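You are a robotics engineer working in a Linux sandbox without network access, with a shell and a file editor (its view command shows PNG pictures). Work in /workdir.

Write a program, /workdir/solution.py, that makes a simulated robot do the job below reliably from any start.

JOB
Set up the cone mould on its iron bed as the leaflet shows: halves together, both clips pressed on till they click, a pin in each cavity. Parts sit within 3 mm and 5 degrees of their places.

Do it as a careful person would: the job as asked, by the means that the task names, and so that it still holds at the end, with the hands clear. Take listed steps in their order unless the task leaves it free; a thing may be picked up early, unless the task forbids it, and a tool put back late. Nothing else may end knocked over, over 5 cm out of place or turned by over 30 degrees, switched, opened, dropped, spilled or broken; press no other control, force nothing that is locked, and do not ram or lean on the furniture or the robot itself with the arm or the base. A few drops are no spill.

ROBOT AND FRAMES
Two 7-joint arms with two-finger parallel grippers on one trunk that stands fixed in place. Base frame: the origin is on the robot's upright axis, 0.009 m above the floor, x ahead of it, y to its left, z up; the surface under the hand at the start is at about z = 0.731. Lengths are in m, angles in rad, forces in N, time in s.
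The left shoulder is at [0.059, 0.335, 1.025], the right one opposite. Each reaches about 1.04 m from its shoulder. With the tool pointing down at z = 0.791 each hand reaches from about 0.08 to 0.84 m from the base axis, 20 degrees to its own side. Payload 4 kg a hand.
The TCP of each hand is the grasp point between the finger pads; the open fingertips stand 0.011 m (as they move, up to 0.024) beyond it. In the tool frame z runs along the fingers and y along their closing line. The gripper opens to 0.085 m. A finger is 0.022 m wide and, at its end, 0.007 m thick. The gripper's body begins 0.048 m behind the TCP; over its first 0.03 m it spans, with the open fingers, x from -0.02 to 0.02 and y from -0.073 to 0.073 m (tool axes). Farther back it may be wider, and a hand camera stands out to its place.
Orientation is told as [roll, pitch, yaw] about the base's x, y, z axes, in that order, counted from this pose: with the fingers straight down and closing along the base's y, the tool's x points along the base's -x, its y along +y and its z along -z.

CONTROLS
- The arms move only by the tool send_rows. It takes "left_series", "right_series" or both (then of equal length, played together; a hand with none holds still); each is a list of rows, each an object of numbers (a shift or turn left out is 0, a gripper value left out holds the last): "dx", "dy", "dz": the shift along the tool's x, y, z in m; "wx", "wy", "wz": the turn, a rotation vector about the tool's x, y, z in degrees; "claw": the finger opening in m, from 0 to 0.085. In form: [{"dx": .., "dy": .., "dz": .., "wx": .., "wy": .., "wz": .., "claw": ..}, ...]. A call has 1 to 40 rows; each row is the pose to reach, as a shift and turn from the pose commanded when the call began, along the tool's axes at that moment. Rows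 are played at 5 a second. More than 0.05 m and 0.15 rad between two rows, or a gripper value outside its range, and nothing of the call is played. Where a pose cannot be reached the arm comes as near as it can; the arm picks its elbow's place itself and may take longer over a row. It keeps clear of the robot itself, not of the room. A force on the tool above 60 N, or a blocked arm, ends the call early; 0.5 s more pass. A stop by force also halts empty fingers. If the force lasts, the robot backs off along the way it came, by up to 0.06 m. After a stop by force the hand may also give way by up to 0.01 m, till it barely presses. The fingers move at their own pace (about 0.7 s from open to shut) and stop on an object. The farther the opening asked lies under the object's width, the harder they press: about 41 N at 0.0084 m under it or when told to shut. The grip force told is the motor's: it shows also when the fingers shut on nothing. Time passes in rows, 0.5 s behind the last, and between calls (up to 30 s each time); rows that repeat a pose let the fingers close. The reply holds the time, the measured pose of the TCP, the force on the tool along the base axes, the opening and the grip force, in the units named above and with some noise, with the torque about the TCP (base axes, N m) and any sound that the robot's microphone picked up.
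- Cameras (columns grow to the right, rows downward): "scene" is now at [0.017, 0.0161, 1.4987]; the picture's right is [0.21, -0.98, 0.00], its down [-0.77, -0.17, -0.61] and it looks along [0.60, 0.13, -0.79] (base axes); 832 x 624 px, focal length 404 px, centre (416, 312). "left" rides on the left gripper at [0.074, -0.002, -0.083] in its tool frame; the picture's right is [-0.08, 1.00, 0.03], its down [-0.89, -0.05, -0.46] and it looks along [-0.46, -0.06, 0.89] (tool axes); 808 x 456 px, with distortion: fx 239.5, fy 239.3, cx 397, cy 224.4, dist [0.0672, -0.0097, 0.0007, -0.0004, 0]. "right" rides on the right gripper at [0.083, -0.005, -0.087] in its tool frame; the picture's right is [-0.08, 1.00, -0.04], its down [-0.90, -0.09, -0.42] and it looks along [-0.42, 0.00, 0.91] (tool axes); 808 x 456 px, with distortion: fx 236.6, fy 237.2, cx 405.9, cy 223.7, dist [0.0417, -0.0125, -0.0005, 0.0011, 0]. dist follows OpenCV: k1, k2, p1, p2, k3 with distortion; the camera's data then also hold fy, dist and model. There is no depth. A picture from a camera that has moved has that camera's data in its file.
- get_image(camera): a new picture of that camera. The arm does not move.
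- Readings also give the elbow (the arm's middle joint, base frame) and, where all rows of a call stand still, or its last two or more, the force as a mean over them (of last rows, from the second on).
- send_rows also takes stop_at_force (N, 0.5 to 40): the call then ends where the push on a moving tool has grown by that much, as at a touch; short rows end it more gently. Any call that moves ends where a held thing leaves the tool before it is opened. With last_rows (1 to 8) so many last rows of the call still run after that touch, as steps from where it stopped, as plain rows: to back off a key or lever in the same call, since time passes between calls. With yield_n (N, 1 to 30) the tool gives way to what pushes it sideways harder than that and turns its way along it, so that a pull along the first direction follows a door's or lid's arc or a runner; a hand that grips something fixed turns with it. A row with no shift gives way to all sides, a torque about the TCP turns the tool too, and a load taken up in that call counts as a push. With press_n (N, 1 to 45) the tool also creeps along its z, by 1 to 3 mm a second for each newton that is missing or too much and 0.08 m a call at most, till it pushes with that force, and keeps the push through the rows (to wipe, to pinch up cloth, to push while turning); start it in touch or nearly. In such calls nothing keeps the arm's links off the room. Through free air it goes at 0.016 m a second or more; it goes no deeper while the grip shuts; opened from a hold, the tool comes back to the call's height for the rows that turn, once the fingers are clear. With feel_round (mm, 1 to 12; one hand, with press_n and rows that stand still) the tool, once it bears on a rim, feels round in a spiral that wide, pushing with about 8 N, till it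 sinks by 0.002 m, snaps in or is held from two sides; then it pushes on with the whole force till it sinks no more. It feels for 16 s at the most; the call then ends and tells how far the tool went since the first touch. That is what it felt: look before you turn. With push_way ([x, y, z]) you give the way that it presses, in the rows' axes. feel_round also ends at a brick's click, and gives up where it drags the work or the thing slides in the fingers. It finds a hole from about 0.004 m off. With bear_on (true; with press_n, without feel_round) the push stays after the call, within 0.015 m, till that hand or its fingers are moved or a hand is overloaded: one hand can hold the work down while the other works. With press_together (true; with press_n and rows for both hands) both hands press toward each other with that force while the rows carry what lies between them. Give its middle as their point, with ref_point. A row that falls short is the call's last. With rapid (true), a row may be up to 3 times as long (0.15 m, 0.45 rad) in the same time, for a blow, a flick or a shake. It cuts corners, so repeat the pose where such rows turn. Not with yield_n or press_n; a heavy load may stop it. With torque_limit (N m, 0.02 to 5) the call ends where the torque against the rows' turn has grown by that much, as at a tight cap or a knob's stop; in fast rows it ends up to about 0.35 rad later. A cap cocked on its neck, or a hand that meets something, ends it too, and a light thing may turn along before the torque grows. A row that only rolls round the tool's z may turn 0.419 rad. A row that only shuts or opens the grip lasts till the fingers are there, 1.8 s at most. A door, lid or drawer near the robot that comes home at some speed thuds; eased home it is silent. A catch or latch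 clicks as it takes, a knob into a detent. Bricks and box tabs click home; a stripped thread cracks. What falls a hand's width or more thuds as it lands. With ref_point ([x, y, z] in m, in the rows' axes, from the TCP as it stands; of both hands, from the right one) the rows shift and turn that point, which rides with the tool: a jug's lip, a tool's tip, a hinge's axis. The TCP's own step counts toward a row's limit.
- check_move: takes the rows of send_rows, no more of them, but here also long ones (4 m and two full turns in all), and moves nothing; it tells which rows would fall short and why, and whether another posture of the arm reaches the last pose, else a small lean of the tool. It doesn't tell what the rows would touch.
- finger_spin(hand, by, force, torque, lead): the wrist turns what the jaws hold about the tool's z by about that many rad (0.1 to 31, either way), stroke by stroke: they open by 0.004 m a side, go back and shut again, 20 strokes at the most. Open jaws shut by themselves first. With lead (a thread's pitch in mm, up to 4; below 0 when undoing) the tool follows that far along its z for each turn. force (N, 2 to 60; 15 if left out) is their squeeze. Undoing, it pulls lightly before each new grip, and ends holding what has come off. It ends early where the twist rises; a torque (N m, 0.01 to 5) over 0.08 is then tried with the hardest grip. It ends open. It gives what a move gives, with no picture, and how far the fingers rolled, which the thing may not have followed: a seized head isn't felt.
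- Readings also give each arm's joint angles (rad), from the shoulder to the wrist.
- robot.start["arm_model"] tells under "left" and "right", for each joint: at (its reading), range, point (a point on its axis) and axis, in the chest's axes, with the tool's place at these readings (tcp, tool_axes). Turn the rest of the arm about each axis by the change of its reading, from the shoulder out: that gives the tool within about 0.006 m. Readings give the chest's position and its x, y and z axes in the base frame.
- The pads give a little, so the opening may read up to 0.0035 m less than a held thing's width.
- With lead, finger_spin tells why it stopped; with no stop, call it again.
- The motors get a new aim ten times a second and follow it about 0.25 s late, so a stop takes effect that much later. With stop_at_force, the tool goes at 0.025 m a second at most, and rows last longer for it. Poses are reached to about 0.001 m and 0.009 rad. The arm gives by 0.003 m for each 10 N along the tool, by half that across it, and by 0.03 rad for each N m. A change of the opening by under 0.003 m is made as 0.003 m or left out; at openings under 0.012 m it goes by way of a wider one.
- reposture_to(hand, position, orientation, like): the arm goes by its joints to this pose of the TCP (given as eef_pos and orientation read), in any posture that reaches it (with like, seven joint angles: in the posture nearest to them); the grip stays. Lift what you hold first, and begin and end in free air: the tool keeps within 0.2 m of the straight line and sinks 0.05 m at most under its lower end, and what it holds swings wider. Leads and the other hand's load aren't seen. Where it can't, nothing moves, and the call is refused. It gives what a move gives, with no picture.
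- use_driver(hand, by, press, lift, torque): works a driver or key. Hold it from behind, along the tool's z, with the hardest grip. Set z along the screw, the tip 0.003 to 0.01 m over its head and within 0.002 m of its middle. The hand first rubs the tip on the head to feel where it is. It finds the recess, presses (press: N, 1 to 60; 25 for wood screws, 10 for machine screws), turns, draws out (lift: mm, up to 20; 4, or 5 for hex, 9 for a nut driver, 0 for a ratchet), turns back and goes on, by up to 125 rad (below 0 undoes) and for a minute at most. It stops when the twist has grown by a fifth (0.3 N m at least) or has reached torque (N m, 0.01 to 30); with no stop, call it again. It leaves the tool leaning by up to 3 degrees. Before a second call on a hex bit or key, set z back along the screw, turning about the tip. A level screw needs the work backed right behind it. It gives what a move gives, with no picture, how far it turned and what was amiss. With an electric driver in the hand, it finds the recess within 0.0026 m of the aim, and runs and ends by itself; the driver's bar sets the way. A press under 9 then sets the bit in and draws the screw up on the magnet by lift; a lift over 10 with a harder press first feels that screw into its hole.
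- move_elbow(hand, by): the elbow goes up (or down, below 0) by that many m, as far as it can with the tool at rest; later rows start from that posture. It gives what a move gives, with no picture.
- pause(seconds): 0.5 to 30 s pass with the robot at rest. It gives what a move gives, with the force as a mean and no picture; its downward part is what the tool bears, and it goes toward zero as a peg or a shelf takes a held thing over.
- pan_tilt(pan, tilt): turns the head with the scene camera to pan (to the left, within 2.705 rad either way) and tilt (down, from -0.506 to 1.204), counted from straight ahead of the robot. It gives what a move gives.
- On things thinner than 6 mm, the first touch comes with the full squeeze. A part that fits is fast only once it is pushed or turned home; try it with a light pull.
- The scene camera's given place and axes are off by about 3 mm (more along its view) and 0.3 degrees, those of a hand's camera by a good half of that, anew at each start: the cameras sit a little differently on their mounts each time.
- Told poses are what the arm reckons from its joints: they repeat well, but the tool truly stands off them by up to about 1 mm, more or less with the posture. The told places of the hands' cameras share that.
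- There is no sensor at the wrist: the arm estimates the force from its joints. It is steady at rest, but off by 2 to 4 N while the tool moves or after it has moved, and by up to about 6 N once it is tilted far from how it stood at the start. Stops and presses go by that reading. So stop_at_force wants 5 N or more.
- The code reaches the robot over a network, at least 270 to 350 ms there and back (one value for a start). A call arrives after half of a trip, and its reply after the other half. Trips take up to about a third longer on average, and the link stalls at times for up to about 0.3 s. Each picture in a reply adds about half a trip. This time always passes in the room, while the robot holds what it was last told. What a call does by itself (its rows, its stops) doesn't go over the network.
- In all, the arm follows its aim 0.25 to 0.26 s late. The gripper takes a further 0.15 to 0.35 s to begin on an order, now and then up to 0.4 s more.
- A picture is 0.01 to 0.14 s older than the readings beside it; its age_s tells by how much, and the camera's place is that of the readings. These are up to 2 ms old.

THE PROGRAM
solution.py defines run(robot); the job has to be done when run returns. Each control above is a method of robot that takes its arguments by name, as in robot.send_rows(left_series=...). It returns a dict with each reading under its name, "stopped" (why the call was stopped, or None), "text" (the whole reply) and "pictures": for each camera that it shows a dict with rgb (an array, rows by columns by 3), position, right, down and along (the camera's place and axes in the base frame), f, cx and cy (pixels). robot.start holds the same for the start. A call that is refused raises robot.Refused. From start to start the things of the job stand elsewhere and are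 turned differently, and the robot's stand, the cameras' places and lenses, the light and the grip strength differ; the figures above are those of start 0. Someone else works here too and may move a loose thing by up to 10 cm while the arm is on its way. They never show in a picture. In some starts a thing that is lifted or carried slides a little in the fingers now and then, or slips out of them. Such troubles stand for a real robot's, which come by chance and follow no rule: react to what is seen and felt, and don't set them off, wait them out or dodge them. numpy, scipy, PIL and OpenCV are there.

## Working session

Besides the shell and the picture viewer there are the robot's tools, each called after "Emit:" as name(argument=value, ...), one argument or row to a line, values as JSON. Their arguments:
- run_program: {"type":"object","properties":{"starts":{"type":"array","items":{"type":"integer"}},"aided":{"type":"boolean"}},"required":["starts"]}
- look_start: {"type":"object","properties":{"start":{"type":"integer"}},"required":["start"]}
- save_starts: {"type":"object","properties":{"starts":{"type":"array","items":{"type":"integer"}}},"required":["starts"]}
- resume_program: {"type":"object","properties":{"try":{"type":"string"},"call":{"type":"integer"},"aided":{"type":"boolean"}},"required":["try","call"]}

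Start 0 reads:
time: 0.0
left_eef_pos: [0.5118, 0.1835, 1.0324]
left_orientation: [0.0, -0.002, 0.0]
left_contact_force: [0.0, 0.0, 0.0]
left_torque: [0.0, 0.0, 0.0]
left_width: 0.0852
left_grasp_force: 0.1
left_joint angles: [-0.129, 0.508, -0.73, 1.363, 0.337, 1.395, 2.546]
left_elbow: [0.258, 0.3632, 1.395]
right_eef_pos: [0.5582, -0.2878, 0.9799]
right_orientation: [0.0, -0.001, -0.001]
right_contact_force: [0.0, 0.0, 0.0]
right_torque: [0.0, 0.0, 0.0]
right_width: 0.0852
right_grasp_force: 0.1
right_joint angles: [-0.494, 0.761, -1.127, 1.381, 0.682, 1.415, 2.519]
right_elbow: [0.3069, -0.473, 1.3339]
chest position: [-0.0, 0.0001, 1.0246]
chest axes: [[1.0, -0.0004, 0.0], [0.0004, 1.0, 0.0], [0.0, 0.0, 1.0]]
head pan, tilt: [0.216, 0.915]
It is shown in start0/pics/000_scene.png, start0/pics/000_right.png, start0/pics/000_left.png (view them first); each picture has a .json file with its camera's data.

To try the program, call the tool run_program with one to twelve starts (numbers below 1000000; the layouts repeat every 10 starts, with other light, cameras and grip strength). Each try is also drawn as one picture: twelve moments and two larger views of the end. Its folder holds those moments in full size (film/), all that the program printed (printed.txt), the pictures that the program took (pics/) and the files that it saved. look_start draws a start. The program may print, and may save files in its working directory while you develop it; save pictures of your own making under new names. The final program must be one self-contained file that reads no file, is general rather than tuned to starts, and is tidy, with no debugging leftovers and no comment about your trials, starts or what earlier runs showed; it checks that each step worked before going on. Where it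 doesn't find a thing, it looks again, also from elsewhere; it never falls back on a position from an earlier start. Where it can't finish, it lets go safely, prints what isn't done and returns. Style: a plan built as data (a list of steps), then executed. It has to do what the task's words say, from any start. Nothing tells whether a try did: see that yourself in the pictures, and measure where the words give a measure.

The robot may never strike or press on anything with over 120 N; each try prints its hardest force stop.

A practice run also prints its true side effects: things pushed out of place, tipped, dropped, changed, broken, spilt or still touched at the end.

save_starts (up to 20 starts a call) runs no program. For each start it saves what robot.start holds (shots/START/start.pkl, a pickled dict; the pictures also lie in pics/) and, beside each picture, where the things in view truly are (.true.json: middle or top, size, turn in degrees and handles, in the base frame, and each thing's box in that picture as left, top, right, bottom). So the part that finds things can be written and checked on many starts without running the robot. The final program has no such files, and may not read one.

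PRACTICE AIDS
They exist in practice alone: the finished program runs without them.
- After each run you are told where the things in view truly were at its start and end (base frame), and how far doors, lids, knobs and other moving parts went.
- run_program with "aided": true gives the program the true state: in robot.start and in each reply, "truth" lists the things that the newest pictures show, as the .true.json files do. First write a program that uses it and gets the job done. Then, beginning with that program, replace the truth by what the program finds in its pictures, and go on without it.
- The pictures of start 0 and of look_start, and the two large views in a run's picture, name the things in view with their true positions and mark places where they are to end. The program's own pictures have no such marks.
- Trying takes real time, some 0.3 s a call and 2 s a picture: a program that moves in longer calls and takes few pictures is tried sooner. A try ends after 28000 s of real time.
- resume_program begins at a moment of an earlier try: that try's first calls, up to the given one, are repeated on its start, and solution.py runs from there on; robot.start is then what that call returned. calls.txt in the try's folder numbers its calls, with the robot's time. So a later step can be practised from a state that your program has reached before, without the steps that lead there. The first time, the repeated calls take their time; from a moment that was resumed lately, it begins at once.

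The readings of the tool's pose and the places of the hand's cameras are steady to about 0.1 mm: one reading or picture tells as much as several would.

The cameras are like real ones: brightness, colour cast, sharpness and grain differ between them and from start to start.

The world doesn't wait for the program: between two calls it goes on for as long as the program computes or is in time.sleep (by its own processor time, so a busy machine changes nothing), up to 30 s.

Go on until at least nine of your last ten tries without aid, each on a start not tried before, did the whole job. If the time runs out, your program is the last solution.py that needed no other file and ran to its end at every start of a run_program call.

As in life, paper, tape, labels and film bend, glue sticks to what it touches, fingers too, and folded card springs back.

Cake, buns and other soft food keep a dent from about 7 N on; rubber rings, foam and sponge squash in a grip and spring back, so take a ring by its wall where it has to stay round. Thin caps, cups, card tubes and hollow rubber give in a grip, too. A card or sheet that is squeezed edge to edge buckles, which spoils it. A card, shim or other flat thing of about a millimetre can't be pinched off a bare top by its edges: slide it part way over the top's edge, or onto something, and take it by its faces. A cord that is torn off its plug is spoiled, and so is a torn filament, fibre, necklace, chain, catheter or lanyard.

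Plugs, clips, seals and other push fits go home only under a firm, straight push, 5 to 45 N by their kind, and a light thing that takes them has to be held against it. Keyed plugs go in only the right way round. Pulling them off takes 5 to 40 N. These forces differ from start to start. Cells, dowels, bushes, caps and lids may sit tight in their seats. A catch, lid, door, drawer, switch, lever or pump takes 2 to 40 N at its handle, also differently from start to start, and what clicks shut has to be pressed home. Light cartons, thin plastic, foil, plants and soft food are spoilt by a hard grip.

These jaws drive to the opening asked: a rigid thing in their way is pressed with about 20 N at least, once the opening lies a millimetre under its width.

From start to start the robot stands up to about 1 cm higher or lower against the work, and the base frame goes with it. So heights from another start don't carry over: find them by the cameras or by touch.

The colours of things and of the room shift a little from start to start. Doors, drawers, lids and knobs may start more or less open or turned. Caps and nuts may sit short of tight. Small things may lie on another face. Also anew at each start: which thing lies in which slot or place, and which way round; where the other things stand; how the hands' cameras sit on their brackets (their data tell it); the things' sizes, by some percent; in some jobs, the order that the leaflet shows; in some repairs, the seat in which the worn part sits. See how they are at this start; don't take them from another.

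```bash
cd /workdir; ls -laR . | head -50; cat start0/pics/*.json
```

```text
.:
total 16
drwxr-xr-x  4 agent agent 4096 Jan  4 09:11 .
drwxr-xr-x 22 root  root  4096 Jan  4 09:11 ..
drwxr-xr-x  2 agent agent 4096 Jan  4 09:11 pics
drwxr-xr-x  3 agent agent 4096 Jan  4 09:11 start0

./pics:
total 8
drwxr-xr-x 2 agent agent 4096 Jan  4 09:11 .
drwxr-xr-x 4 agent agent 4096 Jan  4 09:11 ..

./start0:
total 12
drwxr-xr-x 3 agent agent 4096 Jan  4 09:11 .
drwxr-xr-x 4 agent agent 4096 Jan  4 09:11 ..
drwxr-xr-x 2 agent agent 4096 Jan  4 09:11 pics

./start0/pics:
total 1800
drwxr-xr-x 2 agent agent   4096 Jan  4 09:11 .
drwxr-xr-x 3 agent agent   4096 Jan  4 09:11 ..
-rw-r--r-- 1 agent agent    277 Jan  1  1970 000_left.json
-rw-r--r-- 1 agent agent 491282 Jan  1  1970 000_left.png
-rw-r--r-- 1 agent agent    279 Jan  1  1970 000_right.json
-rw-r--r-- 1 agent agent 513938 Jan  1  1970 000_right.png
-rw-r--r-- 1 agent agent    196 Jan  1  1970 000_scene.json
-rw-r--r-- 1 agent agent 811240 Jan  1  1970 000_scene.png
{"position": [0.4371, 0.1823, 1.116], "right": [0.0772, 0.9966, -0.0312], "down": [0.8849, -0.054, 0.4628], "along": [0.4595, -0.0633, -0.8859], "f": 239.5, "cx": 397.0, "cy": 224.4, "fy": 239.3, "dist": [0.0672, -0.0097, 0.0007, -0.0004, 0], "model": "radial", "age_s": 0.027}{"position": [0.4738, -0.2924, 1.0655], "right": [0.0841, 0.9958, 0.0371], "down": [0.9027, -0.0919, 0.4202], "along": [0.4218, -0.0019, -0.9066], "f": 236.6, "cx": 405.9, "cy": 223.7, "fy": 237.2, "dist": [0.0417, -0.0125, -0.0005, 0.0011, 0], "model": "radial", "age_s": 0.054}{"position": [0.017, 0.0161, 1.4987], "right": [0.2149, -0.9766, 0.0], "down": [-0.7737, -0.1703, -0.6102], "along": [0.596, 0.1311, -0.7922], "f": 404.3, "cx": 416.0, "cy": 312.0, "age_s": 0.028}
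```

View /workdir/start0/pics/000_scene.png

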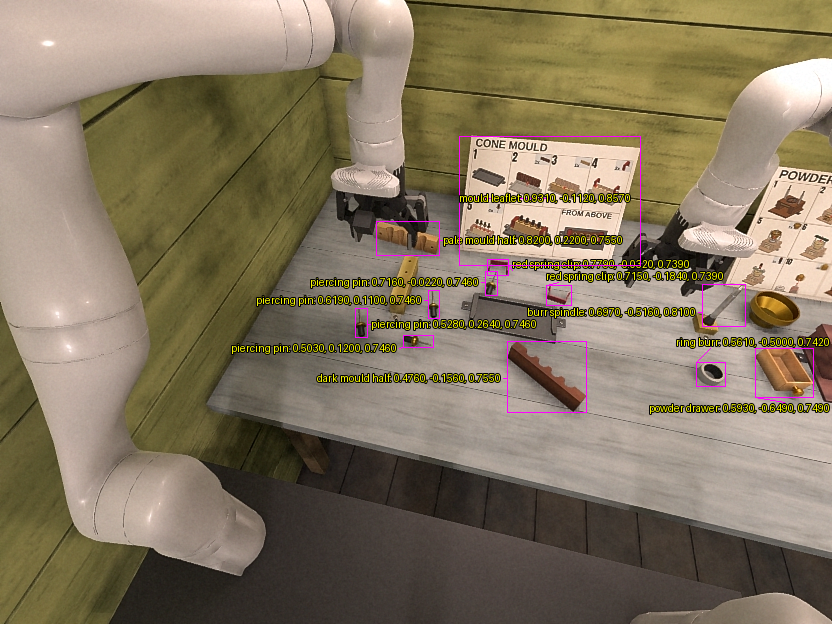

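View /workdir/start0/pics/000_right.png

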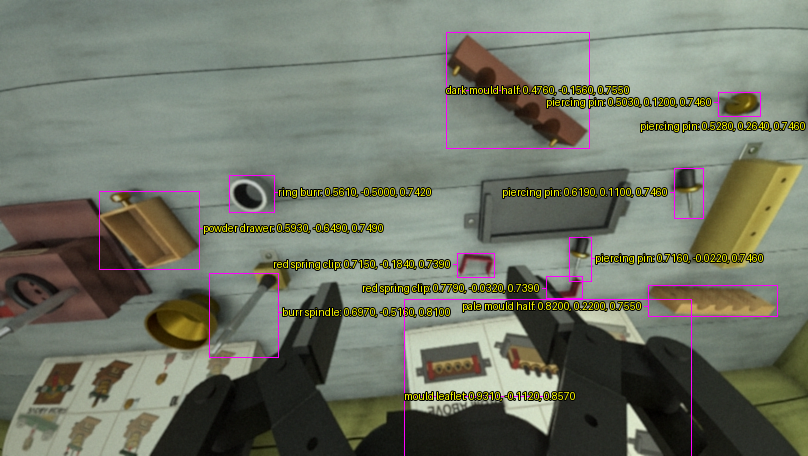

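View /workdir/start0/pics/000_left.png

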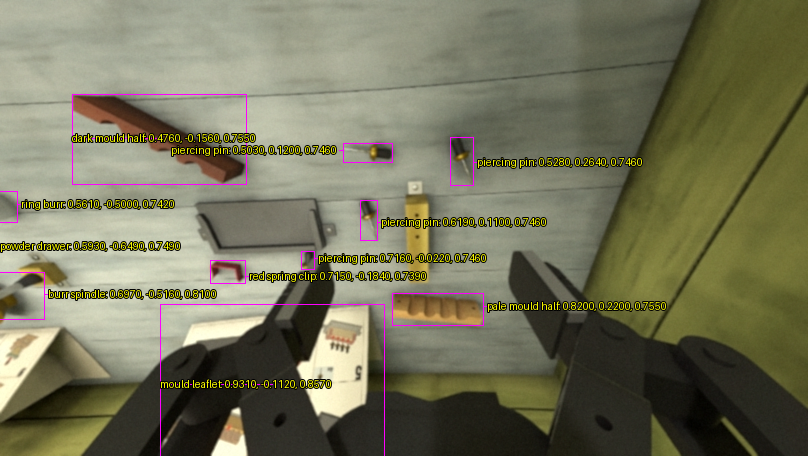

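Emit:
save_starts(
  starts=[0,1,2,3,4,5,6,7,8,9,10,11,12,13,14,15,16,17,18,19],
)

```text
shots/0: start.pkl, pics/000_scene.true.json, pics/000_right.true.json, pics/000_left.true.json
shots/1: start.pkl, pics/000_scene.true.json, pics/000_right.true.json, pics/000_left.true.json
shots/2: start.pkl, pics/000_scene.true.json, pics/000_right.true.json, pics/000_left.true.json
shots/3: start.pkl, pics/000_scene.true.json, pics/000_right.true.json, pics/000_left.true.json
shots/4: start.pkl, pics/000_scene.true.json, pics/000_right.true.json, pics/000_left.true.json
shots/5: start.pkl, pics/000_scene.true.json, pics/000_right.true.json, pics/000_left.true.json
shots/6: start.pkl, pics/000_scene.true.json, pics/000_right.true.json, pics/000_left.true.json
shots/7: start.pkl, pics/000_scene.true.json, pics/000_right.true.json, pics/000_left.true.json
shots/8: start.pkl, pics/000_scene.true.json, pics/000_right.true.json, pics/000_left.true.json
shots/9: start.pkl, pics/000_scene.true.json, pics/000_right.true.json, pics/000_left.true.json
shots/10: start.pkl, pics/000_scene.true.json, pics/000_right.true.json, pics/000_left.true.json
shots/11: start.pkl, pics/000_scene.true.json, pics/000_right.true.json, pics/000_left.true.json
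shots/12: start.pkl, pics/000_scene.true.json, pics/000_right.true.json, pics/000_left.true.json
shots/13: start.pkl, pics/000_scene.true.json, pics/000_right.true.json, pics/000_left.true.json
shots/14: start.pkl, pics/000_scene.true.json, pics/000_right.true.json, pics/000_left.true.json
shots/15: start.pkl, pics/000_scene.true.json, pics/000_right.true.json, pics/000_left.true.json
shots/16: start.pkl, pics/000_scene.true.json, pics/000_right.true.json, pics/000_left.true.json
shots/17: start.pkl, pics/000_scene.true.json, pics/000_right.true.json, pics/000_left.true.json
shots/18: start.pkl, pics/000_scene.true.json, pics/000_right.true.json, pics/000_left.true.json
shots/19: start.pkl, pics/000_scene.true.json, pics/000_right.true.json, pics/000_left.true.json
```

```bash
cd /workdir; ls -R shots | head -40; cat shots/0/pics/*scene*.true.json; nproc; free -g; python3 -c "import cv2,scipy,numpy,sys;print(cv2.__version__,scipy.__version__,numpy.__version__,sys.version)"; pip list 2>/dev/null
```

```text
shots:
0
1
10
11
12
13
14
15
16
17
18
19
2
3
4
5
6
7
8
9

shots/0:
pics
start.pkl

shots/0/pics:
000_left.json
000_left.png
000_left.true.json
000_right.json
000_right.png
000_right.true.json
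000_scene.json
000_scene.png
000_scene.true.json

shots/1:
pics
start.pkl
{"time_s": 0.0, "things": [{"name": "dark mould half", "centre": [0.476, -0.156, 0.755], "size": [0.172, 0.029, 0.047], "yaw": 55.0, "tilt": 0, "foot_top_z": [0.731, 0.778], "box": [507, 341, 586, 412]}, {"name": "pale mould half", "centre": [0.82, 0.22, 0.755], "size": [0.172, 0.02, 0.047], "yaw": 81.0, "tilt": 0, "foot_top_z": [0.731, 0.778], "box": [376, 221, 439, 255]}, {"name": "piercing pin", "centre": [0.503, 0.12, 0.746], "size": [0.026, 0.026, 0.072], "yaw": 167.0, "tilt": 103, "foot_top_z": [0.726, 0.767], "box": [403, 335, 433, 347]}, {"name": "piercing pin", "centre": [0.528, 0.264, 0.746], "size": [0.026, 0.026, 0.072], "yaw": -68.0, "tilt": 103, "foot_top_z": [0.726, 0.767], "box": [355, 308, 367, 337]}, {"name": "piercing pin", "centre": [0.716, -0.022, 0.746], "size": [0.026, 0.026, 0.072], "yaw": 125.0, "tilt": 103, "foot_top_z": [0.723, 0.77], "box": [485, 271, 497, 295]}, {"name": "piercing pin", "centre": [0.619, 0.11, 0.746], "size": [0.026, 0.026, 0.072], "yaw": -76.0, "tilt": 103, "foot_top_z": [0.726, 0.767], "box": [428, 290, 439, 318]}, {"name": "red spring clip", "centre": [0.715, -0.184, 0.739], "size": [0.016, 0.052, 0.033], "yaw": 167.0, "tilt": 90, "foot_top_z": [0.731, 0.748], "box": [546, 285, 571, 305]}, {"name": "red spring clip", "centre": [0.779, -0.032, 0.739], "size": [0.016, 0.052, 0.033], "yaw": 0.0, "tilt": 90, "foot_top_z": [0.731, 0.748], "box": [487, 259, 508, 275]}, {"name": "ring burr", "centre": [0.561, -0.5, 0.742], "size": [0.047, 0.047, 0.022], "yaw": -110.0, "tilt": 0, "foot_top_z": [0.731, 0.753], "box": [696, 362, 725, 386]}, {"name": "burr spindle", "centre": [0.697, -0.516, 0.81], "size": [0.024, 0.024, 0.141], "yaw": -91.0, "tilt": 0, "foot_top_z":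 [0.739, 0.88], "box": [702, 284, 745, 326]}, {"name": "powder drawer", "centre": [0.593, -0.649, 0.749], "size": [0.054, 0.104, 0.035], "yaw": -79.0, "tilt": 0, "foot_top_z": [0.731, 0.767], "box": [755, 348, 813, 397]}, {"name": "mould leaflet", "centre": [0.931, -0.112, 0.857], "size": [0.397, 0.182, 0.251], "yaw": -85.0, "tilt": 0, "foot_top_z": [0.731, 0.982], "box": [459, 136, 640, 265]}]}2
               total        used        free      shared  buff/cache   available
Mem:               3           0           3           0           0           3
Swap:              0           0           0
4.12.0 1.16.1 2.3.5 3.13.15 (main, Aug  5 2026, 12:25:43) [GCC 15.3.0]
```

```bash
cd /workdir; cat > /tmp/m.py <<'E'
import cv2,numpy as np
for k in range(3):
    ims=[cv2.imread(f'shots/{i}/pics/000_scene.png') for i in range(4*k,4*k+4)]
    cv2.imwrite(f'pics/m{k}.png',np.vstack([np.hstack(ims[:2]),np.hstack(ims[2:])]))
import pickle
s=pickle.load(open('shots/0/start.pkl','rb'))
for k,v in s.items():
    if k!='pictures': print(k,v)
print({k:{a:b for a,b in v.items() if a!='rgb'} for k,v in s['pictures'].items()})
E
python3 /tmp/m.py
```

```text
stopped None
text time: 0.0
left_eef_pos: [0.5118, 0.1835, 1.0324]
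left_orientation: [0.0, -0.002, 0.0]
left_contact_force: [0.0, 0.0, 0.0]
left_torque: [0.0, 0.0, 0.0]
left_width: 0.0852
left_grasp_force: 0.1
left_joint angles: [-0.129, 0.508, -0.73, 1.363, 0.337, 1.395, 2.546]
left_elbow: [0.258, 0.3632, 1.395]
right_eef_pos: [0.5582, -0.2878, 0.9799]
right_orientation: [0.0, -0.001, -0.001]
right_contact_force: [0.0, 0.0, 0.0]
right_torque: [0.0, 0.0, 0.0]
right_width: 0.0852
right_grasp_force: 0.1
right_joint angles: [-0.494, 0.761, -1.127, 1.381, 0.682, 1.415, 2.519]
right_elbow: [0.3069, -0.473, 1.3339]
chest position: [-0.0, 0.0001, 1.0246]
chest axes: [[1.0, -0.0004, 0.0], [0.0004, 1.0, 0.0], [0.0, 0.0, 1.0]]
head pan, tilt: [0.216, 0.915]
time 0.0
left_eef_pos [0.5118, 0.1835, 1.0324]
left_orientation [0.0, -0.002, 0.0]
left_contact_force [0.0, 0.0, 0.0]
left_torque [0.0, 0.0, 0.0]
left_width 0.0852
left_grasp_force 0.1
left_joint angles [-0.129, 0.508, -0.73, 1.363, 0.337, 1.395, 2.546]
left_elbow [0.258, 0.3632, 1.395]
right_eef_pos [0.5582, -0.2878, 0.9799]
right_orientation [0.0, -0.001, -0.001]
right_contact_force [0.0, 0.0, 0.0]
right_torque [0.0, 0.0, 0.0]
right_width 0.0852
right_grasp_force 0.1
right_joint angles [-0.494, 0.761, -1.127, 1.381, 0.682, 1.415, 2.519]
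right_elbow [0.3069, -0.473, 1.3339]
chest position [-0.0, 0.0001, 1.0246]
chest axes [[1.0, -0.0004, 0.0], [0.0004, 1.0, 0.0], [0.0, 0.0, 1.0]]
head pan, tilt [0.216, 0.915]
arm_model {'left': {'at': [-0.12846, 0.50754, -0.72937, 1.36275, 0.33615, 1.39504, 2.54644], 'range': [[-3.05433, 3.05433], [-2.19911, 2.19911], [-3.05433, 3.05433], [0.03491, 2.53073], [-3.05433, 3.05433], [-2.04204, 2.04204], [-3.05433, 3.05433]], 'point': [[0.06, 0.33, -0.1284], [0.0593, 0.3353, 0.0], [0.1599, 0.3548, 0.1839], [0.2582, 0.3627, 0.3698], [0.4251, 0.2424, 0.3356], [0.5114, 0.1838, 0.3171], [0.5115, 0.1837, 0.1497]], 'axis': [[0.0, 0.0, -1.0], [-0.1282, 0.9918, 0.0], [0.482, 0.0623, 0.8739], [0.482, 0.8141, -0.3239], [0.8154, -0.5521, -0.174], [0.5608, 0.828, 0.0009], [0.0011, 0.0003, -1.0]], 'slides': [False, False, False, False, False, False, False], 'tcp': [0.5117, 0.1837, 0.0076], 'tool_axes': [[-1.0, 0.0002, -0.0011], [0.0002, 1.0, 0.0003], [0.0011, 0.0003, -1.0]]}, 'right': {'at': [-0.49306, 0.76044, -1.12766, 1.38073, 0.68225, 1.41459, 2.51921], 'range': [[-3.05433, 3.05433], [-2.19911, 2.19911], [-3.05433, 3.05433], [0.03491, 2.53073], [-3.05433, 3.05433], [-2.04204, 2.04204], [-3.05433, 3.05433]], 'point': [[0.06, -0.33, -0.1284], [0.0575, -0.3347, 0.0], [0.1822, -0.409, 0.1524], [0.3075, -0.4732, 0.3088], [0.4726, -0.3489, 0.2808], [0.5576, -0.2878, 0.2645], [0.5578, -0.2875, 0.0971]], 'axis': [[0.0, 0.0, 1.0], [0.4733, 0.8809, 0.0], [-0.6072, 0.3262, -0.7245], [-0.3736, 0.6876, 0.6227], [-0.8033, -0.5754, 0.1534], [-0.5824, 0.8129, -0.0005], [-0.002, -0.0008, 1.0]], 'slides': [False, False, False, False, False, False, False], 'tcp': [0.5581, -0.2874, -0.045], 'tool_axes': [[-1.0, 0.0007, -0.002], [0.0007, 1.0, 0.0009], [0.002, 0.0008, -1.0]]}}
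{'scene': {'position': array([0.017 , 0.0161, 1.4987]), 'right': array([ 0.2149, -0.9766,  0.    ]), 'down': array([-0.7737, -0.1703, -0.6102]), 'along': array([ 0.596 ,  0.1311, -0.7922]), 'f': 404.3, 'cx': 416.0, 'cy': 312.0, 'age_s': 0.028}, 'right': {'position': array([ 0.4738, -0.2924,  1.0655]), 'right': array([0.0841, 0.9958, 0.0371]), 'down': array([ 0.9027, -0.0919,  0.4202]), 'along': array([ 0.4218, -0.0019, -0.9066]), 'f': 236.6, 'cx': 405.9, 'cy': 223.7, 'fy': 237.2, 'dist': array([ 0.0417, -0.0125, -0.0005,  0.0011,  0.    ]), 'model': 'radial', 'age_s': 0.054}, 'left': {'position': array([0.4371, 0.1823, 1.116 ]), 'right': array([ 0.0772,  0.9966, -0.0312]), 'down': array([ 0.8849, -0.054 ,  0.4628]), 'along': array([ 0.4595, -0.0633, -0.8859]), 'f': 239.5, 'cx': 397.0, 'cy': 224.4, 'fy': 239.3, 'dist': array([ 0.0672, -0.0097,  0.0007, -0.0004,  0.    ]), 'model': 'radial', 'age_s': 0.027}}
```

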